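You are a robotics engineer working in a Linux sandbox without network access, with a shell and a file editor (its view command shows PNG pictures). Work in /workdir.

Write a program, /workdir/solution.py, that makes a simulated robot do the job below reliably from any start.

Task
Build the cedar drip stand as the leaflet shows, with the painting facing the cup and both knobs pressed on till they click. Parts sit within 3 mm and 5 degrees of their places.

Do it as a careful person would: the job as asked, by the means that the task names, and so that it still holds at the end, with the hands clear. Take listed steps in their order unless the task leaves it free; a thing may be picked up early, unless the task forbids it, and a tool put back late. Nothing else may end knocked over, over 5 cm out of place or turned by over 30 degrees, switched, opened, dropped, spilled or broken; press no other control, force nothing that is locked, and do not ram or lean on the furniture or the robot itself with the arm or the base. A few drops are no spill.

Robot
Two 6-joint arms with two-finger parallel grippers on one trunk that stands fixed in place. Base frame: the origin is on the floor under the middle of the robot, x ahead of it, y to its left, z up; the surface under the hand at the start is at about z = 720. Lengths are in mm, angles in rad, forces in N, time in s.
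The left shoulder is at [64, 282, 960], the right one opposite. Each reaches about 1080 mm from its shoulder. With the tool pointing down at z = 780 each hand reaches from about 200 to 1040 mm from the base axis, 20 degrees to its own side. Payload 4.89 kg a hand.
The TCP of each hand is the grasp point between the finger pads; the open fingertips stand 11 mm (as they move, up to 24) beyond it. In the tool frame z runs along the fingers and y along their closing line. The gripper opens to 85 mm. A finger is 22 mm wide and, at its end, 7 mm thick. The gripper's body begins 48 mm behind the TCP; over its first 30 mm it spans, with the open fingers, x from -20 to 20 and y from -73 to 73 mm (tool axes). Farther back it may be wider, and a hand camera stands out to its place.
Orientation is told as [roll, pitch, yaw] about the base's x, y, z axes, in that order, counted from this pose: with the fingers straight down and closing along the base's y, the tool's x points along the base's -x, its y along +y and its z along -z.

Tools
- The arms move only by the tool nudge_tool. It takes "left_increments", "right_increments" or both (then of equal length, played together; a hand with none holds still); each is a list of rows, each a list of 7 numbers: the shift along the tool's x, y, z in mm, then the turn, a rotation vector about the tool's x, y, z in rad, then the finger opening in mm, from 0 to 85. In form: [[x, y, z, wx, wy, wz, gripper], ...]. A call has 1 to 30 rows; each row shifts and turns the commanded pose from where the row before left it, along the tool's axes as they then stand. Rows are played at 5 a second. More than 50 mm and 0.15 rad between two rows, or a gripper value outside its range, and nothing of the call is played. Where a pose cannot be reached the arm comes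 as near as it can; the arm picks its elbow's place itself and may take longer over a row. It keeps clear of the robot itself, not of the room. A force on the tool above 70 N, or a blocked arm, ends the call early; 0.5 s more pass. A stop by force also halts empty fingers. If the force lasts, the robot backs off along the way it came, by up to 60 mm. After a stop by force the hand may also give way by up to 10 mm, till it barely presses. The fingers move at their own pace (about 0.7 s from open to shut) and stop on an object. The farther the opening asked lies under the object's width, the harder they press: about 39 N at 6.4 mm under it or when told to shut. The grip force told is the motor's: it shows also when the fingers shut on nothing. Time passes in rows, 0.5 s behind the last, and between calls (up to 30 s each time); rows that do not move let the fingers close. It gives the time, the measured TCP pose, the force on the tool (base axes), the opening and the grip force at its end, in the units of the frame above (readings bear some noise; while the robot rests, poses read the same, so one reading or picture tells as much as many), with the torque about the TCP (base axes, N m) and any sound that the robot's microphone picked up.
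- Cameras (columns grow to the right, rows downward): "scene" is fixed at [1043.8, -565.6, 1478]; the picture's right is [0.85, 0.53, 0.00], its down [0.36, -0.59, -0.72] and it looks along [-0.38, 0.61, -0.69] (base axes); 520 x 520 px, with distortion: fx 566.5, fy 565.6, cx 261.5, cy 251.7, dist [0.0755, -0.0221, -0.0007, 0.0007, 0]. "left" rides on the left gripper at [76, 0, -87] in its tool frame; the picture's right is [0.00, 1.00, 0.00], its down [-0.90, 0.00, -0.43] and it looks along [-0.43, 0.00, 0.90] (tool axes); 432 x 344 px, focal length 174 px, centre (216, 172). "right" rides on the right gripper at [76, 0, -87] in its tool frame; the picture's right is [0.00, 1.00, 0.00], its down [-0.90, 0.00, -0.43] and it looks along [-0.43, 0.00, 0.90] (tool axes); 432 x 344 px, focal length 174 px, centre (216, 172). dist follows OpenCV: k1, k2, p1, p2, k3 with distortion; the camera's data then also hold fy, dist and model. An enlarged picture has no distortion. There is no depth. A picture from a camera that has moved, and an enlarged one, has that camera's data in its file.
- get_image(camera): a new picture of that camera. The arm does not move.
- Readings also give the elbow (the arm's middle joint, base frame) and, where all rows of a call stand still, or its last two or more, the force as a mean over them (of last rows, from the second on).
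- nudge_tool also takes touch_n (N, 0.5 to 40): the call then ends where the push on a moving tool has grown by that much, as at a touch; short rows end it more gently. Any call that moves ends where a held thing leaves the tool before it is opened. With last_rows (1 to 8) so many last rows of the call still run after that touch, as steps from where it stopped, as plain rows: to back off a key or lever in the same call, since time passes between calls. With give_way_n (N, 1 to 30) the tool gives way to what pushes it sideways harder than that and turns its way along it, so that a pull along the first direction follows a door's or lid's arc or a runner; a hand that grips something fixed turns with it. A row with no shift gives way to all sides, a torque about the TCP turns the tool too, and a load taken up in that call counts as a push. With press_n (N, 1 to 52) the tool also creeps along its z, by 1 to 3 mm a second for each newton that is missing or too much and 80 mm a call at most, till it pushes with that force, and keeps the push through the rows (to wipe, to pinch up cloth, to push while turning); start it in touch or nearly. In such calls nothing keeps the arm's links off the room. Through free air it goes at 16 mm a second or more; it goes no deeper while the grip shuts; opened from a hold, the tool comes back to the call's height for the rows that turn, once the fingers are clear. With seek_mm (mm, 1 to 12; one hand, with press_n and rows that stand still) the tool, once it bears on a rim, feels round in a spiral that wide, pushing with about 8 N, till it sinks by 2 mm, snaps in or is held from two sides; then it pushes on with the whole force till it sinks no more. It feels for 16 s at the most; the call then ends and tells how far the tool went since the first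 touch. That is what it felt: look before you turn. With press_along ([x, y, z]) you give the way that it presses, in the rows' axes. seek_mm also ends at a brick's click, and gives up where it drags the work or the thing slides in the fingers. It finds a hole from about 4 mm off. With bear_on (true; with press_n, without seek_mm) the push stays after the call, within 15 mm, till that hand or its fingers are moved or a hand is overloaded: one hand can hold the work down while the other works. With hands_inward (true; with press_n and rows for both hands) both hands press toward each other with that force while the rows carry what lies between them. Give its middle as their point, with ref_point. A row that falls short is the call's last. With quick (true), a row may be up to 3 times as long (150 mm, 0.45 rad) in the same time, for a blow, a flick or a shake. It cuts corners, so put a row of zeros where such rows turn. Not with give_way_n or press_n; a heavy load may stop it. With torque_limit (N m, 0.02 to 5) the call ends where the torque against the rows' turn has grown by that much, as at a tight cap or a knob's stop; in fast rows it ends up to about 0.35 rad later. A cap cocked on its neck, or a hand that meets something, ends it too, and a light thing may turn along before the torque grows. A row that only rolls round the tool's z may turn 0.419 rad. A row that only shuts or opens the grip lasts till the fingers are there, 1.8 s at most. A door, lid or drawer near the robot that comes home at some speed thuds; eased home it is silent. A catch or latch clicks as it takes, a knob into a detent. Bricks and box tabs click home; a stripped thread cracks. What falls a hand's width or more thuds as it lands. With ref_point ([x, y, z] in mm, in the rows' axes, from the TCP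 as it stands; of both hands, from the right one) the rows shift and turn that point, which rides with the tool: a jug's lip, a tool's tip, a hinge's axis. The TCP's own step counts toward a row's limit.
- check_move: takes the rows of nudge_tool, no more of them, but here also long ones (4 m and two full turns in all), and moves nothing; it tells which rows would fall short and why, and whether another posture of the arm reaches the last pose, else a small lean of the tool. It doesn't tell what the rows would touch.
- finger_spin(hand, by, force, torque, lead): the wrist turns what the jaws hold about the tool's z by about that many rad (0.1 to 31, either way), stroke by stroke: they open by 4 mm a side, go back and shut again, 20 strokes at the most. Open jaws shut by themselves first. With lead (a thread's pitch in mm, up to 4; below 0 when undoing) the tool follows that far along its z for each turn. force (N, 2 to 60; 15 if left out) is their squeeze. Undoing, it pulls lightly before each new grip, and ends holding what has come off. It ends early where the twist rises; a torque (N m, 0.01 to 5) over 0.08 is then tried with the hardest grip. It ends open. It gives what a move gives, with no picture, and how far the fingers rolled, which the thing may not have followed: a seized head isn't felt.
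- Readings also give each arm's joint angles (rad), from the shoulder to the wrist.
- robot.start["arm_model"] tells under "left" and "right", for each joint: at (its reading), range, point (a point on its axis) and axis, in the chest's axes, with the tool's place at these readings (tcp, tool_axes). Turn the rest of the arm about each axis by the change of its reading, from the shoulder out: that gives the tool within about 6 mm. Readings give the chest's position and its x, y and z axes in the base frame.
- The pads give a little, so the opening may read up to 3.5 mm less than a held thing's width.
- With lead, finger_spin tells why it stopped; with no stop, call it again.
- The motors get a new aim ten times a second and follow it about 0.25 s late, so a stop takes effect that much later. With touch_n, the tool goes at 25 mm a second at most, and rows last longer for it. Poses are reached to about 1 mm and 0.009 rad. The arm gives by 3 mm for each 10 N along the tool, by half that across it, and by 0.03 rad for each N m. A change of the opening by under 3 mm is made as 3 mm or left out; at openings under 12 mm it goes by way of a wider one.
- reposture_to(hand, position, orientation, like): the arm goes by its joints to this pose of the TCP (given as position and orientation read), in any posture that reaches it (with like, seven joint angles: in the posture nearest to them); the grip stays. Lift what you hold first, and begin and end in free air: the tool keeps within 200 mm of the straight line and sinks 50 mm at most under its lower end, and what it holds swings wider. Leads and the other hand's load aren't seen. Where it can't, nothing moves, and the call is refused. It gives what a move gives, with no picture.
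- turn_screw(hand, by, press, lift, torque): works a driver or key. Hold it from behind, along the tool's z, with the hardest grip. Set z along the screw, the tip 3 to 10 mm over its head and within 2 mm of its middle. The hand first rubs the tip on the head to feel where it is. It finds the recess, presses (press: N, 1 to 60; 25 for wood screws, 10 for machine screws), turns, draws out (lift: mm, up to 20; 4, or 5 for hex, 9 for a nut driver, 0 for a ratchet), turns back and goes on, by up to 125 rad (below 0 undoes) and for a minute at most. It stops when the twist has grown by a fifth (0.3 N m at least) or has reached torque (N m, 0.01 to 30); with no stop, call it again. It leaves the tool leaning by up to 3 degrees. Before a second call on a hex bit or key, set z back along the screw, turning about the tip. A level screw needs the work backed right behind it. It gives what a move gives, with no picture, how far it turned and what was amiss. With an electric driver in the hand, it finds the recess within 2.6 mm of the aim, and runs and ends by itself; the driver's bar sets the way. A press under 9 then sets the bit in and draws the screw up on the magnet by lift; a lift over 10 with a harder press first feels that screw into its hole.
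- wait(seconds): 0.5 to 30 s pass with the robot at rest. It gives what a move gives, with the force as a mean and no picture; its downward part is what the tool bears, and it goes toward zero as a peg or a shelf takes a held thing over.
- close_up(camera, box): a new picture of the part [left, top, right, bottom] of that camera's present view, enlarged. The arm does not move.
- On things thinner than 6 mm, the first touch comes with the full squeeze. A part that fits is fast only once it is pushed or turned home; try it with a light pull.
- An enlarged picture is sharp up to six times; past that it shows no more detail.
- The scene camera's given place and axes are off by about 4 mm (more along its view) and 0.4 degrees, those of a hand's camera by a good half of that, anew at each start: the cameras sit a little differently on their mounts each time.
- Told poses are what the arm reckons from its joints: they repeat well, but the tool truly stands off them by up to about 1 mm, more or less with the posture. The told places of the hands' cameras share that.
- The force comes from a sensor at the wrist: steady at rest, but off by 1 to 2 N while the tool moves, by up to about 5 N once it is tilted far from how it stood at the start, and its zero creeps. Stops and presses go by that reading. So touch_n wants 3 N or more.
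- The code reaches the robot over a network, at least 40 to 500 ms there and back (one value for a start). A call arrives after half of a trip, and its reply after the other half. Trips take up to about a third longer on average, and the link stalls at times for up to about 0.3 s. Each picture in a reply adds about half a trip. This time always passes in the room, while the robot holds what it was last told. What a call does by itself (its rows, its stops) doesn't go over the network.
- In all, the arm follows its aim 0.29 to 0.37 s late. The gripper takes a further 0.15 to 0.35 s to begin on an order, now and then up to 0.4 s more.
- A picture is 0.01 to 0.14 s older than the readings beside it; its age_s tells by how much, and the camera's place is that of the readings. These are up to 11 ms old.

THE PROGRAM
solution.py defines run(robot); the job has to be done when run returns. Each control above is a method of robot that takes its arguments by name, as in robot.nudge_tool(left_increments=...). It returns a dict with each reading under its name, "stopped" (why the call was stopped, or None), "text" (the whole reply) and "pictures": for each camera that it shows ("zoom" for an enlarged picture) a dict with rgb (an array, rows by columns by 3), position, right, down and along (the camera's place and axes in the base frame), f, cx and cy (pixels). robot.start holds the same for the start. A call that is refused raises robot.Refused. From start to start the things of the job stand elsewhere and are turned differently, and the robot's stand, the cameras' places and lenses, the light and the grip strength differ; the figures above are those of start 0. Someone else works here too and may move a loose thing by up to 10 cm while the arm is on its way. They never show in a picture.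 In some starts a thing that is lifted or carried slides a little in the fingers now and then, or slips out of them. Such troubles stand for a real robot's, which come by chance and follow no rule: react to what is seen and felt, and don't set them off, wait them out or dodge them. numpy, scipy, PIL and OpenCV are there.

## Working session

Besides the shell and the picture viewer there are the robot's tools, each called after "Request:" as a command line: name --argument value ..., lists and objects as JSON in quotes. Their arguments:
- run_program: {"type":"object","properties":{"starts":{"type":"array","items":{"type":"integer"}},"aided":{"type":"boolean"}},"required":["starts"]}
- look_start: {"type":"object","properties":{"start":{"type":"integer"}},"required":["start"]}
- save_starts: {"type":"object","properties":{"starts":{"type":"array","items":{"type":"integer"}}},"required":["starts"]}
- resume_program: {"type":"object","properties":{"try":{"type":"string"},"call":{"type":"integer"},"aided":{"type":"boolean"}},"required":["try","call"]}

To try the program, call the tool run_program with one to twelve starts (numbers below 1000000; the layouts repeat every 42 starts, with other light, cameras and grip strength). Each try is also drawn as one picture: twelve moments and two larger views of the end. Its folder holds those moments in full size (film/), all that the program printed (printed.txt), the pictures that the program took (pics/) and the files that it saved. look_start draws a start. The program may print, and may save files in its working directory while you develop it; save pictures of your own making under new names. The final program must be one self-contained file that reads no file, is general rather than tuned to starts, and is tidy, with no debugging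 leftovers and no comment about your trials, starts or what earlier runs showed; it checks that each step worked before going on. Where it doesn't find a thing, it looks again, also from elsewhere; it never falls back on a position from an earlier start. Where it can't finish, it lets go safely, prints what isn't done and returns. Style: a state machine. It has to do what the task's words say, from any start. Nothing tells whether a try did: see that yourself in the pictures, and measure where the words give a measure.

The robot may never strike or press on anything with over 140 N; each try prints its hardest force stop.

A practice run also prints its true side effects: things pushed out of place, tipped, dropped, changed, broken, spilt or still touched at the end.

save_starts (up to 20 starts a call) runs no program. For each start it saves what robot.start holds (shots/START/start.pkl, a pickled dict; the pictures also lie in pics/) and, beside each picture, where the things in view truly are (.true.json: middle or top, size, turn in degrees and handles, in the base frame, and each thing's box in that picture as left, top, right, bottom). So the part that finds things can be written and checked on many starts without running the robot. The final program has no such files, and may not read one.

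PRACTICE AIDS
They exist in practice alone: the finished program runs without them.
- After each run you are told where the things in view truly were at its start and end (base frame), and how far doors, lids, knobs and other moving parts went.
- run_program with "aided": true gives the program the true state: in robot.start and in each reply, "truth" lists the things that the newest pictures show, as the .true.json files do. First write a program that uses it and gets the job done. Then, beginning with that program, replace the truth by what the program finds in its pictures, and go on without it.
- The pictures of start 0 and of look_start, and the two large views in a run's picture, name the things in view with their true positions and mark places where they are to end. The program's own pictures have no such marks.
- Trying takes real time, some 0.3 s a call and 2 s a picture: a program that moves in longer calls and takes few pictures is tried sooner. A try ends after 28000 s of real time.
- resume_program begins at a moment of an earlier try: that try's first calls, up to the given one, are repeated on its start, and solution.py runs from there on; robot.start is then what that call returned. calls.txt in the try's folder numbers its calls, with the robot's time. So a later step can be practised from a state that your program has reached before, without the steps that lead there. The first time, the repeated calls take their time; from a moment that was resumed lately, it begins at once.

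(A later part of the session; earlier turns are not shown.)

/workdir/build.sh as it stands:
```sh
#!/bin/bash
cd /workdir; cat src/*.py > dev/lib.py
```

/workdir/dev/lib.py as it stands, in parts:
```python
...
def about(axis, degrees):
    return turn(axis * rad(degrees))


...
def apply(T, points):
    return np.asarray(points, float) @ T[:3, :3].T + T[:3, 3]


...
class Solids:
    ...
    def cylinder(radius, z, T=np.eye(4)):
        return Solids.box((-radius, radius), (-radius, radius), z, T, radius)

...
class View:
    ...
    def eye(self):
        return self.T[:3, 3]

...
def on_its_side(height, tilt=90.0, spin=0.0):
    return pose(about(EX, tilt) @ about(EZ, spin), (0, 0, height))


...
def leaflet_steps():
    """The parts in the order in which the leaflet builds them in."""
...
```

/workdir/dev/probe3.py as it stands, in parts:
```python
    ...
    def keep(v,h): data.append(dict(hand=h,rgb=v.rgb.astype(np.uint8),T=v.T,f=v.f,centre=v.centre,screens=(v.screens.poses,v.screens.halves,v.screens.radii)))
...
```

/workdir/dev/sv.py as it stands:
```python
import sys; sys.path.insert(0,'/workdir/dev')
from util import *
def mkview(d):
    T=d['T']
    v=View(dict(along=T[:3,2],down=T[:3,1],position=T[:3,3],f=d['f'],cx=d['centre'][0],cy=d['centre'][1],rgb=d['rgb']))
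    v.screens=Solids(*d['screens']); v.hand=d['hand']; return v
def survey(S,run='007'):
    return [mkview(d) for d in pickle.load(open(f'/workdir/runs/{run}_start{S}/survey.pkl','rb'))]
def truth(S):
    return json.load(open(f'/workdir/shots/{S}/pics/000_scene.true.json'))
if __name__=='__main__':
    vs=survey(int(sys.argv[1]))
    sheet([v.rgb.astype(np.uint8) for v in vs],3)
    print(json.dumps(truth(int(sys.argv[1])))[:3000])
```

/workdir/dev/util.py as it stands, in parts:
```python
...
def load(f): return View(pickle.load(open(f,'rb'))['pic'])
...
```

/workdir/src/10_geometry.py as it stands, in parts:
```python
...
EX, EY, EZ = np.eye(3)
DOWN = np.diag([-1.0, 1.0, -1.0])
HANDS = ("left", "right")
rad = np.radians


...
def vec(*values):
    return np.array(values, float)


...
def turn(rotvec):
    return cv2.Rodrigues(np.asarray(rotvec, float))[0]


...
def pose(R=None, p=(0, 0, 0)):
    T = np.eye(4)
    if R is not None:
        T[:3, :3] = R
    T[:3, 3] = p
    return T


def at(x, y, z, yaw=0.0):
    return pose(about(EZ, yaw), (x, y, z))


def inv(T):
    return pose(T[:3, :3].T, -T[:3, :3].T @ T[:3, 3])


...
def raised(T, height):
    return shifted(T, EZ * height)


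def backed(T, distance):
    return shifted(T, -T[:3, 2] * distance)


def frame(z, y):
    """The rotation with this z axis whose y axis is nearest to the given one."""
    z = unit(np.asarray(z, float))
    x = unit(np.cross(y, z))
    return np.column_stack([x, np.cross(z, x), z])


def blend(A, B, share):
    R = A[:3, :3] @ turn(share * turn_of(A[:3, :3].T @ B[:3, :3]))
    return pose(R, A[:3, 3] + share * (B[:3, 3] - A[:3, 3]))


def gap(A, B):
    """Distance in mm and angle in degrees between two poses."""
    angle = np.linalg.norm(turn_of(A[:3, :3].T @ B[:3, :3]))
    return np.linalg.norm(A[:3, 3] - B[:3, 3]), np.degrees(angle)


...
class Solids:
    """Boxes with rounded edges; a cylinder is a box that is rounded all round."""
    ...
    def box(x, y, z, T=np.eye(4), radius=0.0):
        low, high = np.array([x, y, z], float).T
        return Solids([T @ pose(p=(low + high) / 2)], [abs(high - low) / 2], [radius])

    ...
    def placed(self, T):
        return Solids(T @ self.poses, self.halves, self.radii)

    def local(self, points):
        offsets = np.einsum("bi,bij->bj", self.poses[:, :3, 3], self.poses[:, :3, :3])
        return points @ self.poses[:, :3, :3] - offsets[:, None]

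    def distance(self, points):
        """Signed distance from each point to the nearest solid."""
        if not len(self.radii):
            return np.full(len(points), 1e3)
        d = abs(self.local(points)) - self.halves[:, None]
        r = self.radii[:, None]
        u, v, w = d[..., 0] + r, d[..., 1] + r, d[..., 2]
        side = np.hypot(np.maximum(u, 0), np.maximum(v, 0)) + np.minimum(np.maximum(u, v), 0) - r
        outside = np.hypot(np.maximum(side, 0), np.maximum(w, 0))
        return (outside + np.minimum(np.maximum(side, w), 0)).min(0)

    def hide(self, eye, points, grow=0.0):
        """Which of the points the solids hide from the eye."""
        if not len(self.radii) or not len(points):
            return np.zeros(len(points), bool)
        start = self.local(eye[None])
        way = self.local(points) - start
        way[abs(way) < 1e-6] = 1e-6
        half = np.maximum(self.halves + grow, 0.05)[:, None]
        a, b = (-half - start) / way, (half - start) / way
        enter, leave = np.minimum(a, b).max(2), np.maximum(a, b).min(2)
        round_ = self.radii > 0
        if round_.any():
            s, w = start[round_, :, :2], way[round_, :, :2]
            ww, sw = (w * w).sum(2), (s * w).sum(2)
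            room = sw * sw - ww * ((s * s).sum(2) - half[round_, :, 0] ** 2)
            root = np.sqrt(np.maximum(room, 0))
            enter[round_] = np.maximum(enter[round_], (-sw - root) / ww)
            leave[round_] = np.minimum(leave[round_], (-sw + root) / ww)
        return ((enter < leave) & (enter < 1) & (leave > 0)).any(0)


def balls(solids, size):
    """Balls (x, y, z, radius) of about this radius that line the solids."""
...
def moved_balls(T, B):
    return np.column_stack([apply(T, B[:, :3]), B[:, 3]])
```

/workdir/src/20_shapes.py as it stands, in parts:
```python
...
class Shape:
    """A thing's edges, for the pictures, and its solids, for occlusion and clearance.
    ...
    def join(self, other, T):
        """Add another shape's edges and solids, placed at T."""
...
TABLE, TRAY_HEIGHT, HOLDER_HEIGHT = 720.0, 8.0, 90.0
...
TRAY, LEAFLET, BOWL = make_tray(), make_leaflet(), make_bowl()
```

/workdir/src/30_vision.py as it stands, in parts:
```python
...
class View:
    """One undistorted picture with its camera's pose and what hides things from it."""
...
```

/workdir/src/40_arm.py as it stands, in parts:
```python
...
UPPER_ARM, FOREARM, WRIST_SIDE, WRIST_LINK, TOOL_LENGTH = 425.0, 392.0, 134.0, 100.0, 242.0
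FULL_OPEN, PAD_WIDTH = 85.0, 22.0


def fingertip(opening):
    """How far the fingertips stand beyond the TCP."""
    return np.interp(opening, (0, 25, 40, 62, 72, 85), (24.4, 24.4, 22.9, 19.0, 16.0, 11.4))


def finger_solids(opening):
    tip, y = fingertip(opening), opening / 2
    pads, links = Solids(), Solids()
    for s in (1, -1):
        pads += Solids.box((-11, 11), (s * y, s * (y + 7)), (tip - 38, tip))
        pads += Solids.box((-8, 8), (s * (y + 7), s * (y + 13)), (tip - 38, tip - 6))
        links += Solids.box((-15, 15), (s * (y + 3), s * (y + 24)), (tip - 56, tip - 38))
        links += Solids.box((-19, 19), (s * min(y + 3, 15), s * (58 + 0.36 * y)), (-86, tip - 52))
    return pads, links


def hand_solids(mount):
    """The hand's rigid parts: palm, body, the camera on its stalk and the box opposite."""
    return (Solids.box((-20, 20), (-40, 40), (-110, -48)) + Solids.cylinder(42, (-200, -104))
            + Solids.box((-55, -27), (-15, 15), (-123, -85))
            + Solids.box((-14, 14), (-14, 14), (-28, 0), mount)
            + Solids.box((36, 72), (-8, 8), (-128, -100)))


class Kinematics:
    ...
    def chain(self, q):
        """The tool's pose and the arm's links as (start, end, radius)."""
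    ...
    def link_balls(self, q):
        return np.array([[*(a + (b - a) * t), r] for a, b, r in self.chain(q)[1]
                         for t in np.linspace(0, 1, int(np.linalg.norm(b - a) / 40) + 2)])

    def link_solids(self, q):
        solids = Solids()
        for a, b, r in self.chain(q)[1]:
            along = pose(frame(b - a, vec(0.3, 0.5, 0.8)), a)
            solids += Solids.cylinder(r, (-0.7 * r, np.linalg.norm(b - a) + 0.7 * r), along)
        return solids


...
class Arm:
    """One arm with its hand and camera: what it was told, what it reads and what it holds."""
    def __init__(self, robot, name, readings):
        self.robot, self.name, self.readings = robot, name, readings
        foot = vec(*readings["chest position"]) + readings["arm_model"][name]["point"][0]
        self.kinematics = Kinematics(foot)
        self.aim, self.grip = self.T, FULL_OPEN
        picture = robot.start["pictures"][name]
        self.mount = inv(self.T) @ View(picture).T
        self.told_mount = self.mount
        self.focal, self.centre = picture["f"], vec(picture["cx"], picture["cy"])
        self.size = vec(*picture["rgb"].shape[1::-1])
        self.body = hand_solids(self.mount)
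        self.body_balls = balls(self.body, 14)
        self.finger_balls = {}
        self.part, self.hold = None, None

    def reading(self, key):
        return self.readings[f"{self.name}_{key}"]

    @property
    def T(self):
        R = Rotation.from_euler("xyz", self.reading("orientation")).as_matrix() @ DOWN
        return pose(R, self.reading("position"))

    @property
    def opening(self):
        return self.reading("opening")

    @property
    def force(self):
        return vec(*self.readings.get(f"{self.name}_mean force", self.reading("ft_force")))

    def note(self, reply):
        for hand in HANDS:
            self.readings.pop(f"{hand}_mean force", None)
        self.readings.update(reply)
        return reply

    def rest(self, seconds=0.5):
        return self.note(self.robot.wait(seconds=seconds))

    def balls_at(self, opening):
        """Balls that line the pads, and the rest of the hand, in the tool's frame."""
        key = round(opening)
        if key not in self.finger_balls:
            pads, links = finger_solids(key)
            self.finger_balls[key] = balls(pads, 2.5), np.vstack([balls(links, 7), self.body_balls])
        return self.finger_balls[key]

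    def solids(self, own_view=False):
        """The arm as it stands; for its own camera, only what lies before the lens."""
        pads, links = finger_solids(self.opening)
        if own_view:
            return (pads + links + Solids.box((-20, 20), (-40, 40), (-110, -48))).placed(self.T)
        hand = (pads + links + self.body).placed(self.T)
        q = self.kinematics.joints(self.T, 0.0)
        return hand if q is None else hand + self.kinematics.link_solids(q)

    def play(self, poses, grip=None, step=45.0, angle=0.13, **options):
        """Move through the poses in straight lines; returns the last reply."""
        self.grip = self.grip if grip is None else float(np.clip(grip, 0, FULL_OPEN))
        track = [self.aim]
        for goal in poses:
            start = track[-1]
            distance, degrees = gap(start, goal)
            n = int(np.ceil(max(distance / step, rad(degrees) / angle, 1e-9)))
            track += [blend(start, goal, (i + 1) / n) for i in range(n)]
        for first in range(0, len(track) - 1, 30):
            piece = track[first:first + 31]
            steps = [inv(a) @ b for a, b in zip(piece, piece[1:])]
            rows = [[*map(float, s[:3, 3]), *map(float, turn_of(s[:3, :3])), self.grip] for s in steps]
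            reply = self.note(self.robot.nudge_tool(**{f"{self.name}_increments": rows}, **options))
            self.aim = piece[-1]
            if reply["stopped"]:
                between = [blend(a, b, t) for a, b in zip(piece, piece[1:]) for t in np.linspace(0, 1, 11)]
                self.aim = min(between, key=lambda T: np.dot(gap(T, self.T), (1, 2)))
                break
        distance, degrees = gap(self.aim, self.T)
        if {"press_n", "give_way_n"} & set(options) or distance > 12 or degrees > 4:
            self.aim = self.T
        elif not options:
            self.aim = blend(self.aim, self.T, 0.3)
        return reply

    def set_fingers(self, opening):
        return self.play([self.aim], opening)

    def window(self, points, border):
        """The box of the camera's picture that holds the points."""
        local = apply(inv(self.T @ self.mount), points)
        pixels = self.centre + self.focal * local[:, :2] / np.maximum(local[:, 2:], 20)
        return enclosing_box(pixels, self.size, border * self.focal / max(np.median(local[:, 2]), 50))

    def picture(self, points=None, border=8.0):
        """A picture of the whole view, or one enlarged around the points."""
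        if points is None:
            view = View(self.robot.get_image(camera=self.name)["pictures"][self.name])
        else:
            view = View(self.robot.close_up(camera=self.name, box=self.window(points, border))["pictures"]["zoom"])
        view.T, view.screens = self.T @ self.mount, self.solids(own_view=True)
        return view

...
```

```bash
cd /workdir && python - <<'EOF'
p='src/40_arm.py'; s=open(p).read()
old=s[s.index('    def balls_at(self, opening):'):s.index('    def solids(self, own_view=False):')]
s=s.replace(old,'''    @property
    def joints(self):
        return self.kinematics.joints(self.aim, -20.0)

    def balls_at(self, opening):
        """Balls that line the pads, and the rest of the hand, with the room that each should keep."""
        key = round(opening)
        if key not in self.finger_balls:
            pads, links = finger_solids(key)
            self.finger_balls[key] = (balls(pads, 3.5) + vec(0, 0, 0, 1.5),
                                      np.vstack([balls(links, 9), self.body_balls]) + vec(0, 0, 0, 4.0))
        return self.finger_balls[key]

    def room(self, q, opening, obstacles, load=np.zeros((0, 4))):
        """The least spare room around the arm, the hand and its load at these joints."""
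        hand = moved_balls(self.kinematics.chain(q)[0], np.vstack([*self.balls_at(opening), load]))
        lining = np.vstack([hand, self.kinematics.link_balls(q) + vec(0, 0, 0, 12.0)])
        return obstacles.room(lining)

    def ease(self, poses, opening, obstacles, load=np.zeros((0, 4))):
        """A cost for taking these poses: infinite where one is out of reach or collides."""
        joints = [self.kinematics.joints(T, 10.0) for T in poses]
        if any(q is None for q in joints) or np.ptp([q[5] for q in joints]) > 2:
            return np.inf
        room = 10.0
        for q in joints:
            room = min(room, self.room(q, opening, obstacles, load))
            if room < 0:
                return np.inf
        return (10.0 - room) / 12 + max(40 - min(map(self.kinematics.spare, joints)), 0) / 80

    def solids_at(self, q, opening):
        pads, links = finger_solids(opening)
        return (pads + links + self.body).placed(self.kinematics.chain(q)[0]) + self.kinematics.link_solids(q)

''')
old=s[s.index('    def solids(self, own_view=False):'):s.index('    def play(self')]
s=s.replace(old,'''    def solids(self, own_view=False):
        """The arm as it stands; for its own camera, only what lies before the lens."""
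        if not own_view:
            return self.solids_at(self.joints, self.opening)
        pads, links = finger_solids(self.opening)
        return (pads + links + Solids.box((-20, 20), (-40, 40), (-110, -48))).placed(self.T)

''')
s=s.replace('''        self.part, self.hold = None, None
''','''        self.tint = np.zeros(2)
        self.park = self.kinematics.joints(pose(DOWN, (470, 1.05 * foot[1], 1160)))
''')
s=s.replace('''            view = View(self.robot.get_image(camera=self.name)["pictures"][self.name])
        else:
            view = View(self.robot.close_up(camera=self.name, box=self.window(points, border))["pictures"]["zoom"])
''','''            picture = self.robot.get_image(camera=self.name)["pictures"][self.name]
        else:
            picture = self.robot.close_up(camera=self.name, box=self.window(points, border))["pictures"]["zoom"]
        view = View(picture, self.tint)
''')
s=s.replace('''    def set_fingers(self, opening):''','''    def reach(self, T, tolerance=0.3):
        """Come to the pose closely, trying again where the joints' steps leave an error."""
        self.play([T])
        for _ in range(5):
            error = T[:3, 3] - self.T[:3, 3]
            if np.hypot(error[0], error[1]) < tolerance:
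                break
            self.play([pose(T[:3, :3] @ turn(RANDOM.normal(size=3) * 0.001), self.aim[:3, 3] + 0.6 * error)])

    def set_fingers(self, opening):''')
open(p,'w').write(s)

p='src/10_geometry.py'; s=open(p).read()
s=s.replace('''rad = np.radians
''','''RANDOM = np.random.default_rng(0)
rad = np.radians
''')
old=s[s.index('    def distance(self, points):'):s.index('    def hide(self')]
s=s.replace(old,'''    def grown(self, by):
        return Solids(self.poses, self.halves + by, self.radii + by * (self.radii > 0))

    def distances(self, points):
        """Signed distances from each solid (rows) to each point (columns)."""
        d = abs(self.local(points)) - self.halves[:, None]
        r = self.radii[:, None]
        u, v, w = d[..., 0] + r, d[..., 1] + r, d[..., 2]
        side = np.sqrt(np.maximum(u, 0) ** 2 + np.maximum(v, 0) ** 2) + np.minimum(np.maximum(u, v), 0) - r
        return np.sqrt(np.maximum(side, 0) ** 2 + np.maximum(w, 0) ** 2) + np.minimum(np.maximum(side, w), 0)

    def room(self, lining):
        """The least gap between the solids and these balls, as far as it is under 60 mm."""
        rough = self.distances(lining[::8, :3]) - lining[::8, 3]
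        near = rough.min(1) < 160
        close = Solids(self.poses[near], self.halves[near], self.radii[near])
        return (close.distances(lining[:, :3]) - lining[:, 3]).min(initial=60.0)

''')
open(p,'w').write(s)
EOF
cat > src/60_bench.py <<'EOF'


# ---------------------------------------------------------------- planning

APPROACH, STANDOFF = 55.0, 35.0
SHOULDER = np.eye(6)[1]


class Plan:
    """Which arm takes a part, by which grasp, and the pose in which it sets the part down."""

    def __init__(self, arm, grasp, goal, cost):
        self.arm, self.grasp, self.goal, self.cost = arm, grasp, goal, cost


class Bench:
    """What stands on the table, and how the arms can get about among it."""

    def __init__(self, arms):
        self.arms = arms
        self.parts = leaflet_steps()
        self.base = self.parts[0]
        self.fixtures, self.bounds = Solids(), Solids.box((150, 1500), (-1200, 1200), (TABLE - 100, TABLE))
        self.middle, self.trays, self.table = None, [], None

    def furnish(self, trays):
        """Put in the two trays and what stands by them: rails, slot, holder and leaflet."""
        right, left = self.trays = sorted(trays, key=lambda T: T[1, 3])
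        self.middle = raised(blend(right, left, 0.5), -TRAY_HEIGHT)
        self.fixtures = (TRAY.solids.placed(right) + TRAY.solids.placed(left)
                         + Solids.box((-47, -37), (-107, 7), (0, 8), right)
                         + Solids.box((62, 72), (-107, 7), (0, 8), right)
                         + Solids.box((-101, -19), (61, 79), (0, 10), right)
                         + Solids.box((-136, -44), (-111, -19), (0, HOLDER_HEIGHT), left)
                         + LEAFLET.solids.placed(self.middle @ at(-155, 0, 0)))
        self.bounds += Solids.box((-400, 700), (560, 1200), (0, 200), self.middle)
        self.bounds += Solids.box((-100, 700), (620, 1200), (0, 390), self.middle)

    def other(self, arm):
        return self.arms[1 - self.arms.index(arm)]

    def things(self, without=()):
        return sum((p.solids() for p in self.parts if p.T is not None and p not in without), self.fixtures)

    def obstacles(self, arm, without=(), parked=False):
        other = self.other(arm)
        theirs = other.solids_at(other.park, FULL_OPEN) if parked else other.solids()
        return self.bounds + self.things(without) + theirs.grown(25.0)

    def stand(self, without=()):
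        """The cedar pieces that are built in so far, as one shape in the base's frame."""
        shape = Shape("cedar", 4.0)
        for part in self.parts:
            if (part.done or part is self.base) and part.kind.colour == "cedar" and part not in without:
                shape.join(part.kind.shape, inv(self.base.T) @ part.T)
        return shape

    def move_stand(self, T):
        shift = T @ inv(self.base.T)
        for part in self.parts:
            if part.done or part is self.base:
                part.T = shift @ part.T

    def seats(self, part):
        return [self.base.T @ part.seat @ at(0, 0, 0, spin) for spin in part.kind.spins]

    def picks(self, arm, part, T, obstacles):
        """The grasps by which the arm can take the part from T, cheapest first, with their costs."""
        for grasp in part.kind.grasps:
            G, lift = T @ grasp.T, part.kind.lift
            if G[2, 2] > 0.05:
                continue
            cost = arm.ease([G, backed(G, APPROACH / 2), backed(G, APPROACH)], grasp.opening, obstacles)
            if cost < np.inf and part.kind.shape.solids.room(moved_balls(grasp.T, arm.balls_at(grasp.width)[1])) > 0:
                cost = max(cost, arm.ease([G, raised(G, lift / 2), raised(G, lift)], grasp.width, obstacles))
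                if cost < np.inf:
                    yield grasp, grasp.cost + cost

    def placing(self, arm, grasp, P, height, obstacles):
        """The cost of coming down to the tool pose P from this height, letting go and backing off."""
        cost = arm.ease([P, backed(P, APPROACH / 2), backed(P, APPROACH)], grasp.opening, obstacles)
        if cost < np.inf:
            way_down = [raised(P, h) for h in np.linspace(height, 0, 2 + int(height / 30))]
            cost = max(cost, arm.ease(way_down, grasp.width, obstacles))
        return cost + max(P[2, 2] + 0.6, 0)

    def plan(self, part, T, goals, height, held=None, enough=0.3):
        """The cheapest way found to bring the part from T to one of the goals, or None.

        `held` is the (arm, grasp) by which the part is in hand already.
        """
        best = Plan(None, None, None, np.inf)
        for arm in [held[0]] if held else self.arms:
            obstacles, known = self.obstacles(arm, [part], parked=True), {}
            for grasp, cost in [(held[1], 0.0)] if held else self.picks(arm, part, T, obstacles):
                if grasp.cost + enough > best.cost:
                    break
                for goal in goals:
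                    P = goal @ grasp.T
                    key = (np.round(P * (50, 50, 50, 1)) + 0.0).tobytes()
                    if key not in known:
                        known[key] = self.placing(arm, grasp, P, height, obstacles)
                    total = cost + known[key] + gap(T, goal)[1] / 600
                    if total < best.cost:
                        best = Plan(arm, grasp, goal, total)
        return best if best.arm else None

    def plan_to_seat(self, part, T, **options):
        return self.plan(part, T, self.seats(part), part.kind.entry + STANDOFF, **options)

    def route(self, arm, end, opening, obstacles, load=np.zeros((0, 4)), margins=(30.0, 12.0, 3.0)):
        """Joint poses that lead to `end` over everything, or None."""
        start = arm.joints
        first, last = (arm.room(q, opening, obstacles, load) for q in (start, end))

        def track(vias):
            joints = [start]
            for q in [*vias, end]:
                steps = int(np.ceil((abs(q - joints[-1]) / vec(0.025, 0.025, 0.03, 0.06, 0.06, 0.06)).max()))
                joints += list(np.linspace(joints[-1], q, 2 * (steps // 2) + 3)[1:]) + [q, q]
            return joints

        def free(joints, margin):
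            points = np.array([arm.kinematics.chain(q)[0][:3, 3] for q in joints])
            gone = np.cumsum(np.linalg.norm(np.diff(points, axis=0, prepend=points[:1]), axis=1))
            needed = np.minimum(np.minimum(first + 0.15 * gone, last + 0.15 * (gone[-1] - gone)) - 1.5, margin)
            order = RANDOM.permutation(len(joints))
            return points[:, 0].min() > 300 and all(
                arm.room(joints[i], opening, obstacles, load) > needed[i] for i in order)

        for margin in margins:
            ways = [[]] + [[start + a * SHOULDER, end + b * SHOULDER] for lift in (0.03, 0.07, 0.14, 0.24, 0.36, 0.5)
                           for a, b in ((lift, lift / 8), (lift / 8, lift), (lift, lift))]
            for vias in ways:
                if free(track(vias), margin):
                    return track(vias)
        for _ in range(200):
            vias = [q + RANDOM.normal(size=6) * vec(0.12, 0, 0.2, 0.15, 0.15, 0) + RANDOM.uniform(0.05, 0.5) * SHOULDER
                    for q in (start, end)]
            if all(arm.kinematics.joints(arm.kinematics.chain(q)[0]) is not None for q in vias):
                if free(track(vias), 8.0):
                    return track(vias)
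        return None
EOF
./build.sh; cat > dev/off.py <<'EOF'
from sv import *
import time
class Fake:
    def __init__(s): s.start=pickle.load(open('/workdir/shots/1/start.pkl','rb'))
def mkbench(ox,oy,yaw=0):
    r=Fake(); rd=dict(r.start); arms=[Arm(r,h,rd) for h in HANDS]; b=Bench(arms)
    O=at(ox,oy,728,yaw); b.furnish([O@at(0,-245,0),O@at(0,245,0)])
    P={p.name:p for p in b.parts}
    lie=pose(frame(-EX,-EZ))
    P['first post'].T=O@at(10+84,-264,28)@lie; P['second post'].T=O@at(10+84,-327,28)@lie
    P['panel'].T=O@at(-60,-175,0,180); P['top board'].T=O@at(70,245,12,90); P['sock'].T=O@at(-90,180,90,180)
    P['cup'].T=O@at(-100,400,-8); P['first knob'].T=O@at(150,-420,-8,60)@on_its_side(11.2,86); P['second knob'].T=O@at(60,-170,0,200)@on_its_side(11.2,86)
    return b,P,O
def site(O,yaw,extra=18):
    return O@at(-155+extra+85*abs(np.cos(rad(yaw)))+70*abs(np.sin(rad(yaw))),0,12,yaw)
if __name__=='__main__':
  for ox,oy in ((685,-120),(700,85),(790,30),(835,-65),(780,-120),(835,90)):
    print('layout',ox,oy)
    for yaw in range(-180,180,30):
        b,P,O=mkbench(ox,oy); b.base.T=site(O,yaw); b.base.done=True; out=[]; t=time.time()
        for p in b.parts[1:]:
            pl=b.plan_to_seat(p,p.T,enough=.6)
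            out.append(f'{pl.arm.name[0]}{pl.cost:.1f}' if pl else '  - ')
            p.T=b.base.T@p.seat; p.done=True
        print(f'  {yaw:5d}',' '.join(out),f'{time.time()-t:.1f}s')
EOF
cd dev; python off.py
```

```text
layout 685 -120
   -180 r2.0 r1.3 r0.0 l0.4 r0.8 r1.9   -  l0.2 0.7s
   -150 r1.9 r1.3 l0.5 l0.4 r0.8 r1.9 r1.9 l0.2 0.7s
   -120   -  r0.6 r0.1 l0.2 r0.9 r1.9 r1.9 l0.3 0.8s
    -90   -    -  r0.2 l0.8 l0.7 r1.9   -  l0.3 1.2s
    -60   -    -  r0.2 l0.5 r0.9 r1.9   -  l0.4 1.0s
    -30   -    -  r0.2 l0.4 r0.8 r1.9   -  l0.6 0.9s
      0   -  r0.7 r0.3 l0.4 r0.8 r1.9   -  l0.7 0.9s
     30   -  r1.2 r0.2 r0.2 r0.7 r1.9 r1.9 l0.7 1.7s
     60 r1.8   -  r0.2 r0.3 r0.7 r1.9 r1.9 l0.6 1.6s
     90   -    -  l0.6 l0.2 r0.6 r2.0   -  l0.7 0.8s
    120   -    -  l0.5 l0.3 r0.7 r2.0   -  l0.5 0.9s
    150   -    -  l0.5 l0.3 r0.7 r1.9   -  l0.2 1.0s
layout 700 85
   -180 l1.1 r1.3 l0.0 l0.1 l0.8 r1.9   -  l0.2 1.0s
   -150   -  r1.3 l0.0 l0.2 l0.8 r1.9 r1.9 l0.2 1.1s
   -120   -  r1.6 l0.1 l0.2 l0.9 r2.2 r1.9 l0.3 1.1s
    -90   -    -  l0.2 l1.1 l0.7 r2.2   -  l0.3 1.9s
    -60   -    -  l0.2 l0.2 l0.9 r2.2   -  l0.4 1.1s
    -30   -  l0.8 l0.2 l0.2 l0.8 r2.0   -  l0.4 0.9s
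      0 r2.2 l0.8 l0.3 l0.2 l0.8 r2.0   -  l0.5 0.8s
     30 r1.7   -  l0.2 l0.1 l0.7 r1.9 r1.9 l0.4 0.9s
     60 r1.7   -  l0.2 l0.1 l0.7 r1.9 r1.9 l0.4 0.9s
     90   -    -  l0.1 l0.0 l0.6 r1.9   -  l0.3 1.0s
    120   -    -  l0.1 l0.0 l0.7 r1.9   -  l0.3 1.0s
    150 l1.1   -  l0.0 l0.1 l0.7 r1.9   -  l0.2 0.9s
layout 790 30
   -180   -  r1.7 l0.1 l0.1 l0.8   -    -  l0.2 0.7s
   -150   -  r1.3 l0.3 l0.2 l0.8   -  r1.9 l0.2 0.7s
   -120   -    -  l0.3 l0.2 l0.9   -  r1.9 l0.3 0.8s
    -90   -    -  l0.3 l1.1 l0.7   -    -  l0.3 1.5s
    -60   -    -  l0.3 l0.2 l0.9   -    -  l0.4 0.7s
    -30   -    -  l0.4 l0.2 l0.8   -    -  l0.4 0.7s
      0 r2.7   -  l0.4 l0.2 l0.8   -    -  l0.7 0.8s
     30 r1.7   -  l0.4 l0.4 l0.7   -  r1.9 l0.7 0.8s
     60   -    -  l0.3 l1.1 l0.7   -    -  l0.6 1.8s
     90   -    -  l0.3 l0.0 l0.6   -    -  l0.6 0.9s
    120   -    -  l0.2 l0.0 l0.7   -    -  l0.5 0.9s
    150   -    -  l0.2 l0.1 l0.7   -    -  l0.2 0.8s
layout 835 -65
   -180   -  r1.7 r0.0 l0.1 l0.6   -    -  l0.3 0.7s
   -150   -  r1.3 r0.2 l0.2 l0.7   -  r1.9 l0.2 0.6s
   -120   -    -  r0.4 l0.3   -    -  r1.9 l0.3 0.8s
    -90   -    -  r0.2 l1.1 l1.2   -    -  l0.3 1.3s
    -60   -    -  r0.5 l0.2 l1.4   -    -  l0.4 0.6s
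    -30   -    -  r0.6 l0.5 l1.2   -    -  l0.9 0.6s
      0   -    -  r0.3 l1.2 l0.8   -    -  r0.8 1.3s
     30 r2.5   -  r0.4   -  l0.9   -  r2.2 r0.9 1.4s
     60   -    -  r0.2   -  l0.7   -    -  r0.9 1.4s
     90   -    -  r0.1 l1.1 l0.6   -    -  l0.8 1.2s
    120   -    -  r0.1 l1.3 l0.6   -    -  r0.9 1.4s
    150   -    -  r0.0 l0.3 l0.6   -    -  r0.9 0.8s
layout 780 -120
   -180   -  r1.3 r0.0 l0.4 l0.6   -    -  l0.2 0.7s
   -150 r1.9 r1.3 r0.0 l0.4 l0.6   -  r1.9 l0.2 0.6s
   -120   -    -  r0.1 l0.2 l0.7   -  r1.9 l0.3 0.6s
    -90   -    -  r0.2 l1.0 l0.8   -    -  l0.3 1.7s
    -60   -    -  r0.2 l0.5 l0.7   -    -  l0.7 0.8s
    -30   -    -  r0.2 l0.6 l0.7   -    -  r0.4 0.8s
      0   -    -  r0.3 r0.6 l0.8   -    -  r0.5 1.6s
     30   -  r1.2 r0.2 r0.2 l0.7   -  r1.9 r0.4 1.8s
     60   -    -  r0.2 r0.3 l0.7   -  r2.0 r0.4 1.7s
     90   -    -  r0.1 r0.3 l0.6   -    -  r0.3 1.6s
    120   -    -  r0.1 r0.4 l0.9   -    -  r0.6 1.5s
    150   -    -  r0.0 l0.3 l0.5   -    -  l0.7 0.8s
layout 835 90
   -180   -  r1.4 l0.1 l0.1 l0.8   -    -  l0.2 0.7s
   -150   -  r1.3 l0.4 l0.2 l0.9   -  r2.2 l0.2 0.7s
   -120   -    -  l0.5 l0.2 l0.7   -  r2.2 l0.3 0.8s
    -90   -    -  l0.3 l1.1 l0.7   -    -  l0.3 1.4s
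    -60   -    -  l0.5 l0.2 l0.9   -    -  l0.4 0.6s
    -30   -    -  l0.5 l0.2 l0.8   -    -  l0.4 0.7s
      0 r2.4   -  l0.4 l0.2 l0.8   -    -  l0.7 0.7s
     30 r1.7   -  l0.4 l0.5 l0.7   -  r2.2 l0.8 0.7s
     60   -    -  l0.3 l1.1 l0.7   -    -  l0.8 1.4s
     90   -    -  l0.3 l0.1 l0.6   -    -  l0.6 0.6s
    120   -    -  l0.2 l0.1 l0.7   -    -  l0.6 0.7s
    150   -    -  l0.2 l0.1 l0.7   -    -  l0.4 0.8s
```

```bash
cd /workdir/dev && cat > off2.py <<'EOF'
from off import *
def why(arm,poses,opening,obs):
    for k,T in enumerate(poses):
        q=arm.kinematics.joints(T,10)
        if q is None: return f'ik{k}'
        pads,hand=arm.balls_at(opening)
        for nm,B in (('pad',moved_balls(T,pads)),('hand',moved_balls(T,hand)),('link',arm.kinematics.link_balls(q)+vec(0,0,0,12))):
            d=obs.distances(B[:,:3])-B[:,3]; i,j=np.unravel_index(d.argmin(),d.shape)
            if d.min()<0: return f'{nm}{k} {d.min():.1f} solid{i} at {apply(inv(T),B[j,:3]).round()}'
    return 'ok'
b,P,O=mkbench(790,30); b.base.T=site(O,45); b.base.done=True
arm=b.arms[1]; p=P['first post']; obs=b.obstacles(arm,[p],True)
for g in p.kind.grasps:
    G=p.T@g.T
    if G[2,2]>0 or g.width>30 or abs(g.T[:3,3]@g.T[:3,0]*0)>1: continue
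    own=p.kind.shape.solids.room(moved_balls(g.T,arm.balls_at(g.width)[1]))
    out=[]
    for q in ('first post','second post'):
        Q=b.base.T@P[q].seat@g.T; out.append(why(arm,[Q,backed(Q,55),raised(Q,53)],g.opening,obs))
    print(f'{np.degrees(np.arccos(-g.T[2,2])):.0f} {g.T[:3,3].round()} cam {"low" if g.T[2,0]<0 else "up "} own {own:.1f} |',why(arm,[G,backed(G,55),raised(G,50)],g.opening,obs),'|',' | '.join(out))
EOF
python off2.py
```

```text
45 [ -0.  -6. 106.] cam low own -1.0 | ik0 | ok | ok
55 [ -0.  -7. 105.] cam low own -0.9 | ik0 | ok | hand0 -7.7 solid29 at [ 82.   1. -99.]
45 [ -0.  -6. 136.] cam low own -1.0 | ik0 | ok | ok
35 [ -0.  -5. 107.] cam low own -2.7 | ik0 | ok | ok
45 [ -0. -13. 106.] cam low own -0.2 | ik0 | ok | ok
55 [ -0.  -7. 135.] cam low own -0.9 | ik0 | ok | ok
70 [ -0.  -8. 103.] cam low own 0.7 | ik0 | ik1 | hand0 -33.2 solid10 at [ 82.   1. -99.]
45 [ -0.  -6. 106.] cam up  own -1.0 | hand0 -7.5 solid16 at [ 10. -56. -38.] | ok | ok
35 [ -0.  -5. 137.] cam low own -1.0 | ik0 | ok | ok
55 [ -0. -14. 105.] cam low own 1.8 | ik0 | ok | hand0 -7.7 solid29 at [ 82.   1. -99.]
35 [ -0.  -5. 107.] cam up  own -2.7 | hand0 -13.8 solid16 at [ 10. -56. -38.] | ok | ok
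45 [ -0. -13. 136.] cam low own -0.2 | ik0 | ok | ok
35 [ -0. -12. 107.] cam low own -1.0 | ik0 | ok | ok
70 [ -0.  -8. 133.] cam low own 0.7 | ik0 | ik1 | hand0 -12.3 solid29 at [ 82.   1. -99.]
55 [ -0.  -7. 105.] cam up  own -0.9 | hand0 -1.0 solid16 at [ 10. -56. -38.] | ok | link0 -7.4 solid11 at [ -22.  123. -242.]
45 [ -0.  -6. 136.] cam up  own -1.0 | hand0 -1.9 solid16 at [ 10. -56. -38.] | ok | ok
55 [ -0. -14. 135.] cam low own 1.8 | ik0 | ok | ok
90 [ -0.  -8. 100.] cam low own 3.0 | ik0 | ik0 | ik0
70 [ -0. -15. 103.] cam low own 5.2 | ik0 | ik1 | hand0 -36.3 solid10 at [ 82.   1. -99.]
35 [ -0.  -5. 137.] cam up  own -1.0 | hand0 -2.9 solid16 at [  0. -56. -38.] | ok | ok
45 [ -0. -13. 106.] cam up  own -0.2 | hand0 -0.5 solid16 at [ 10. -56. -38.] | ok | ok
35 [ -0. -12. 137.] cam low own -1.0 | ik0 | ok | ok
55 [ -0.  -7. 135.] cam up  own -0.9 | hand0 -0.1 solid16 at [ 10. -56. -38.] | ok | ok
35 [ -0. -12. 107.] cam up  own -1.0 | hand0 -8.2 solid4 at [ 82.   1. -99.] | ok | ok
70 [ -0.  -8. 103.] cam up  own 0.7 | ok | ik1 | hand0 -3.4 solid29 at [-41.  -1. -99.]
90 [ -0.  -8. 130.] cam low own 3.0 | ik0 | ik0 | ik0
70 [ -0. -15. 133.] cam low own 5.2 | ik0 | ik1 | hand0 -12.3 solid29 at [ 82.   1. -99.]
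55 [ -0. -14. 105.] cam up  own 1.8 | ok | ok | link0 -10.5 solid11 at [ -20.  123. -242.]
45 [ -0. -13. 136.] cam up  own -0.2 | ok | ok | ok
90 [ -0. -15. 100.] cam low own 8.3 | ik0 | ik0 | ik0
35 [ -0. -12. 137.] cam up  own -1.0 | hand0 -0.9 solid4 at [ 82.   1. -99.] | ok | ok
70 [ -0.  -8. 133.] cam up  own 0.7 | ok | ik1 | link0 -39.2 solid11 at [ -24.  123. -242.]
55 [ -0. -14. 135.] cam up  own 1.8 | ok | ok | ok
70 [ -0. -15. 103.] cam up  own 5.2 | ok | ik1 | hand0 -3.9 solid29 at [-41.  -1. -99.]
90 [ -0. -15. 130.] cam low own 8.3 | ik0 | ik0 | ik0
90 [ -0.  -8. 100.] cam up  own 3.0 | ok | ik0 | ik0
70 [ -0. -15. 133.] cam up  own 5.2 | ok | ik1 | link0 -41.9 solid11 at [ -21.  123. -242.]
90 [ -0.  -8. 130.] cam up  own 3.0 | ok | ik0 | ik0
90 [ -0. -15. 100.] cam up  own 8.3 | ok | ik0 | ik0
90 [ -0. -15. 130.] cam up  own 8.3 | ok | ik0 | ik0
```

```bash
cd /workdir && python - <<'EOF'
p='src/40_arm.py'; s=open(p).read()
old=s[s.index('def finger_solids(opening):'):s.index('def hand_solids(mount):')]
s=s.replace(old,'''def bar(a, b, half_width):
    """A link of the fingers between two points of the tool's y-z plane."""
    along = pose(frame(b - a, np.cross(b - a, EX)), a)
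    return Solids.box((-half_width, half_width), (-6, 6), (-5, np.linalg.norm(b - a) + 5), along)


def finger_solids(opening):
    """The pads, and the parallel links that carry them."""
    tip, y = fingertip(opening), opening / 2
    swing = np.degrees(np.arcsin((y - 5.4) / 57.2))
    link, inner, outer = about(EX, -swing) @ vec(0, 0, 57.2), vec(0, 12.7, -76.6), vec(0, 30.6, -83.1)
    knuckle = outer + about(EX, 40.5 - swing) @ vec(0, 31.5, -3.8)
    pads = Solids.box((-11, 11), (y, y + 7), (tip - 38, tip)) + Solids.box((-8, 8), (y + 7, y + 13), (tip - 38, tip - 6))
    links = (bar(inner, inner + link, 19.5) + bar(outer, knuckle, 14) + bar(knuckle, outer + link, 14)
             + Solids.box((-14, 14), (y + 3, y + 26), (tip - 56, tip - 38)))
    return pads + pads.placed(at(0, 0, 0, 180)), links + links.placed(at(0, 0, 0, 180))


''')
s=s.replace("Solids.box((-20, 20), (-40, 40), (-110, -48)) + Solids.cylinder(42, (-200, -104))","PALM + Solids.cylinder(42, (-200, -104))")
s=s.replace("(pads + links + Solids.box((-20, 20), (-40, 40), (-110, -48))).placed(self.T)","(pads + links + PALM).placed(self.T)")
s=s.replace("FULL_OPEN, PAD_WIDTH = 85.0, 22.0\n","FULL_OPEN = 85.0\nPALM = Solids.box((-20, 20), (-38, 38), (-110, -48))\n")
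s=s.replace("np.vstack([balls(links, 9), self.body_balls]) + vec(0, 0, 0, 4.0))","np.vstack([balls(links, 7), self.body_balls]) + vec(0, 0, 0, 3.5))")
open(p,'w').write(s)
p='src/60_bench.py'; s=open(p).read()
s=s.replace('''            if cost < np.inf and part.kind.shape.solids.room(moved_balls(grasp.T, arm.balls_at(grasp.width)[1])) > 0:
''','''            hand = moved_balls(grasp.T, arm.balls_at(grasp.width)[1])
            if cost < np.inf and part.kind.shape.solids.room(hand) > -3.0:
''')
open(p,'w').write(s)
EOF
./build.sh; cd dev; sed -i 's/for yaw in range(-180,180,30):/for yaw in (-165,-150,-135,-120,15,30,45,60):/' off.py; python off.py
```

```text
layout 685 -120
   -165 r2.1 r0.8 r0.0 l0.4 l0.4 r1.9 r1.9 l0.2 1.0s
   -150 r2.1 r0.8 r0.0 l0.4 l0.4 r1.9 r1.9 l0.2 1.0s
   -135   -  r0.3 r0.1 l0.5 l0.5 r1.9 r1.9 l0.2 1.0s
   -120   -  r0.3 r0.1 l0.2 l0.5 r1.9 r1.9 l0.3 1.0s
     15   -  r0.3 l0.7 l0.6 l0.3 r1.9 r1.9 l0.7 0.9s
     30   -  r0.4 r0.2 r0.2 l0.3 r1.9 r1.9 l0.7 1.4s
     45 r2.0 r0.5 r0.2 r0.2 l0.3 r1.9 r1.9 l0.7 1.4s
     60 r2.0 r1.0 r0.2 r0.3 l0.3 r1.9 r1.9 l0.6 1.4s
layout 700 85
   -165 l1.8 r0.9 l0.0 l0.2 l0.4 r1.9 r1.9 l0.2 1.0s
   -150   -  r0.9 l0.0 l0.2 l0.4 r1.9 r1.9 l0.2 1.1s
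   -135 r1.9 r0.9 l0.1 l0.2 l0.4 r2.0 r1.9 l0.2 1.0s
   -120   -  r1.2 l0.1 l0.2 l0.5 r2.2 r1.9 l0.3 1.0s
     15 r1.8 l1.7 l0.3 l0.1 l0.3 r2.0 r1.9 l0.4 1.1s
     30 r1.8   -  l0.2 l0.1 l0.3 r1.9 r1.9 l0.4 1.2s
     45 r1.8 r1.1 l0.2 l0.1 l0.3 r1.9 r1.9 l0.4 1.2s
     60 r1.8   -  l0.2 l0.1 l0.3 r1.9 r1.9 l0.4 1.1s
layout 790 30
   -165   -  r0.9 l0.2 l0.2 l0.4   -  r1.9 l0.2 0.8s
   -150   -  r0.9 l0.3 l0.2 l0.4   -  r1.9 l0.2 0.8s
   -135 r2.3 r1.2 l0.3 l0.2 l0.4   -  r1.9 l0.2 0.9s
   -120   -    -  l0.3 l0.2 l0.5   -  r1.9 l0.3 1.0s
     15 r1.8   -  l0.4 l0.1 l0.3   -  r1.9 l0.7 0.9s
     30 r1.8   -  l0.4 l0.4 l0.3   -  r1.9 l0.7 0.9s
     45 r1.9 r1.0 l0.4 l0.9 l0.3   -  r1.9 l0.7 1.4s
     60   -    -  l0.3 l0.9 l0.3   -    -  l0.6 1.5s
layout 835 -65
   -165   -  r0.9 r0.1 l0.2 l0.7   -  r1.9 l0.2 0.7s
   -150   -  r0.9 r0.2 l0.2 l0.7   -  r1.9 l0.2 0.7s
   -135   -    -  r0.3 l0.2 l0.9   -  r1.9 l0.2 0.8s
   -120   -    -  r0.4 l0.3   -    -  r1.9 l0.3 1.0s
     15 r2.5   -    -  l1.2 l0.5   -  r1.9 r0.8 1.7s
     30 r2.5 r1.3 r0.4   -  l0.5   -  r2.2 r0.9 1.8s
     45   -  r1.1 r0.3   -  l0.4   -  r2.1 r0.9 1.6s
     60   -    -  r0.2   -  l0.3   -    -  r0.9 1.7s
layout 780 -120
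   -165 r2.3 r0.8 r0.0 l0.4 l0.6   -  r1.9 l0.2 0.7s
   -150 r2.1 r0.8 r0.0 l0.4 l0.6   -  r1.9 l0.2 0.6s
   -135   -  r0.3 r0.1 l0.5 l0.7   -  r1.9 l0.2 0.7s
   -120   -  r0.7 r0.1 l0.2 l0.7   -  r1.9 l0.3 0.8s
     15   -  r0.5   -  r0.6 l0.3   -  r1.9 r0.4 1.6s
     30   -  r0.4 r0.2 r0.2 l0.3   -  r1.9 r0.4 1.5s
     45 r2.2 r0.7 r0.2 r0.2 l0.3   -  r1.9 r0.4 1.5s
     60   -  r1.0 r0.2 r0.3 l0.3   -  r2.0 r0.4 1.6s
layout 835 90
   -165   -  r0.9 l0.3 l0.2 l0.4   -  r2.2 l0.2 0.7s
   -150   -  r0.9 l0.4 l0.2 l0.5   -  r2.2 l0.2 0.7s
   -135   -    -  l0.5 l0.2 l0.6   -  r2.2 l0.2 0.9s
   -120   -    -  l0.5 l0.2 l0.6   -  r2.2 l0.3 0.9s
     15 r1.8   -  l0.4 l0.2 l0.3   -  r2.2 l0.7 0.8s
     30 r1.8   -  l0.4 l0.5 l0.3   -  r2.2 l0.8 0.8s
     45   -    -  l0.4 l0.9 l0.3   -    -  l0.8 1.3s
     60   -    -  l0.3 l0.9 l0.3   -    -  l0.8 1.4s
```

```bash
cd /workdir/dev && cat > off2.py <<'EOF'
from off import *
def why(arm,poses,opening,obs):
    m=99
    for k,T in enumerate(poses):
        q=arm.kinematics.joints(T,10)
        if q is None: return f'ik{k}'
        pads,hand=arm.balls_at(opening)
        for nm,B in (('pad',moved_balls(T,pads)),('hand',moved_balls(T,hand)),('link',arm.kinematics.link_balls(q)+vec(0,0,0,12))):
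            d=obs.distances(B[:,:3])-B[:,3]; i,j=np.unravel_index(d.argmin(),d.shape); m=min(m,d.min())
            if d.min()<0: return f'{nm}{k} {d.min():.1f} s{i} {apply(inv(T),B[j,:3]).round()}'
    return f'ok {m:.0f}'
if __name__=='__main__':
  b,P,O=mkbench(790,30); b.base.T=site(O,45); b.base.done=True
  arm=b.arms[1]; p=P['first post']; obs=b.obstacles(arm,[p],True)
  for g in p.kind.grasps:
    G=p.T@g.T
    if G[2,2]>-.3 or g.width>30 or g.T[2,0]<0 or g.T[2,2]>-.1: continue
    own=p.kind.shape.solids.room(moved_balls(g.T,arm.balls_at(g.width)[1]))
    out=[]
    for q in ('first post','second post'):
        Q=b.base.T@P[q].seat@g.T; out.append(why(arm,[Q,backed(Q,55),raised(Q,53)],g.opening,obs))
    print(f'{np.degrees(np.arccos(-g.T[2,2])):.0f} {g.T[:3,3].round()} own {own:.1f} |',why(arm,[G,backed(G,55),raised(G,50)],g.opening,obs),'|',' | '.join(out))
  for q in b.parts[1:6]: q.T=b.base.T@q.seat; q.done=True
  for nm in ('first knob','second knob'):
    p=P[nm]; obs=b.obstacles(arm,[p],True)
    for g in p.kind.grasps:
      G=p.T@g.T
      if G[2,2]>-.3 or abs(G[2,1])>.1: continue
      own=p.kind.shape.solids.room(moved_balls(g.T,arm.balls_at(g.width)[1]))
      r=[why(arm,[Q,backed(Q,55),raised(Q,48)],g.opening,obs) for Q in [s@g.T for s in b.seats(p)]]
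      print(f'{np.degrees(np.arccos(-g.T[2,2])):.0f} {g.T[:3,3].round()} {"low" if g.T[2,0]<0 else "up "} own {own:.1f} |',why(arm,[G,backed(G,55),raised(G,35)],g.opening,obs),'|',sum(x[:2]=='ok' for x in r),[x for x in r if x[:2]!='ik'][:2])
EOF
python off2.py
```

```text
45 [ -0.  -6. 106.] own -3.6 | hand0 -4.0 s16 [  8. -46. -29.] | ok 60 | ok 25
35 [ -0.  -5. 107.] own -4.9 | hand0 -10.9 s4 [ 82.   1. -99.] | ok 72 | ok 49
55 [ -0.  -7. 105.] own -2.3 | hand0 -1.7 s16 [  8. -46. -29.] | ok 45 | link0 -7.4 s11 [ -22.  123. -242.]
45 [ -0.  -6. 136.] own -2.3 | hand0 -3.8 s16 [  8. -46. -29.] | ok 79 | ok 40
35 [ -0.  -5. 137.] own -2.3 | hand0 -3.9 s16 [  0. -46. -29.] | ok 91 | ok 67
45 [ -0. -13. 106.] own -2.3 | hand0 -0.4 s16 [  8. -46. -29.] | ok 56 | ok 22
55 [ -0.  -7. 135.] own -2.3 | hand0 -1.7 s16 [  8. -46. -29.] | ok 62 | ok 8
35 [ -0. -12. 107.] own -3.6 | hand0 -7.7 s4 [ 82.   1. -99.] | ok 69 | ok 48
70 [ -0.  -8. 103.] own -1.9 | ok 3 | ik1 | hand0 -2.9 s29 [-41.  -1. -99.]
55 [ -0. -14. 105.] own -1.8 | ok 4 | ok 41 | link0 -10.5 s11 [ -20.  123. -242.]
45 [ -0. -13. 136.] own -2.3 | hand0 -0.2 s16 [  8. -46. -29.] | ok 75 | ok 37
35 [ -0. -12. 137.] own -2.3 | hand0 -2.1 s16 [  8. -46. -29.] | ok 87 | ok 66
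70 [ -0.  -8. 133.] own -1.9 | ok 2 | ik1 | link0 -39.2 s11 [ -24.  123. -242.]
55 [ -0. -14. 135.] own -1.8 | ok 2 | ok 59 | ok 4
70 [ -0. -15. 103.] own 2.3 | ok 7 | ik1 | hand0 -3.4 s29 [-41.  -1. -99.]
70 [ -0. -15. 133.] own 2.3 | ok 7 | ik1 | link0 -41.9 s11 [ -21.  123. -242.]
25 [ 0.  6. 31.] up  own 11.8 | ik0 | 15 ['ok 5', 'ok 5']
25 [ 0.  6. 31.] low own 11.8 | ik0 | 17 ['ok 5', 'ok 5']
50 [ 0. 14. 30.] up  own 16.2 | ik0 | 9 ['ok 7', 'ok 7']
50 [ 0. 14. 30.] low own 16.2 | ik0 | 9 ['ok 7', 'ok 7']
62 [ 0. 16. 26.] up  own 16.5 | ik0 | 5 ['link0 -4.4 s11 [   0.  102. -208.]', 'link0 -43.5 s11 [ -29.  105. -178.]']
62 [ 0. 16. 26.] low own 16.5 | ik0 | 5 ['link0 -4.4 s11 [  -0. -102. -208.]', 'link0 -43.5 s11 [  29. -105. -178.]']
75 [ 0. 16. 22.] up  own 17.4 | ik0 | 4 ['link0 -61.5 s11 [ -52.   98. -137.]', 'hand0 -9.2 s11 [ -27.    9. -186.]']
75 [ 0. 16. 22.] low own 17.4 | ik0 | 4 ['link0 -61.5 s11 [  52.  -98. -137.]', 'hand0 -9.2 s11 [  27.   -9. -186.]']
90 [ 0. 16. 18.] up  own 19.7 | ok 3 | 0 []
90 [ 0. 16. 18.] low own 19.7 | ok 3 | 0 []
110 [ 0. 16. 12.] up  own 15.6 | ok 2 | 0 []
110 [ 0. 16. 12.] low own 15.6 | ok 2 | 0 []
128 [ 0. 15.  7.] up  own 14.3 | ok 2 | 0 []
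128 [ 0. 15.  7.] low own 14.3 | ok 2 | 0 []
25 [ 0.  6. 31.] up  own 11.8 | pad0 -1.9 s3 [ 8. 22. 20.] | 10 ['ok 5', 'ok 5']
25 [ 0.  6. 31.] low own 11.8 | pad0 -1.9 s3 [-8. 22. 20.] | 11 ['ok 5', 'ok 5']
50 [ 0. 14. 30.] up  own 16.2 | hand0 -24.9 s27 [ 82.   1. -99.] | 7 ['ok 7', 'ok 7']
50 [ 0. 14. 30.] low own 16.2 | hand0 -21.6 s31 [   7.   -7. -186.] | 8 ['ok 7', 'ok 7']
62 [ 0. 16. 26.] up  own 16.5 | hand0 -16.3 s31 [  27.   -9. -169.] | 5 ['ok 5', 'link0 -30.3 s11 [ -77.   99. -242.]']
62 [ 0. 16. 26.] low own 16.5 | hand0 -16.3 s31 [ -27.    9. -169.] | 2 ['ok 5', 'link0 -30.3 s11 [  77.  -99. -242.]']
75 [ 0. 16. 22.] up  own 17.4 | hand1 -9.6 s31 [ 82.   1. -99.] | 0 ['link0 -51.7 s11 [ -79.   61. -242.]', 'link0 -60.0 s11 [ -88.   32. -242.]']
75 [ 0. 16. 22.] low own 17.4 | ok 3 | 1 ['link0 -51.7 s11 [  79.  -61. -242.]', 'link0 -60.0 s11 [  88.  -32. -242.]']
90 [ 0. 16. 18.] up  own 19.7 | ok 3 | 0 []
90 [ 0. 16. 18.] low own 19.7 | ok 3 | 0 []
110 [ 0. 16. 12.] up  own 15.6 | ok 2 | 0 []
110 [ 0. 16. 12.] low own 15.6 | ok 2 | 0 []
128 [ 0. 15.  7.] up  own 14.3 | ok 2 | 0 []
128 [ 0. 15.  7.] low own 14.3 | ok 2 | 0 []
```

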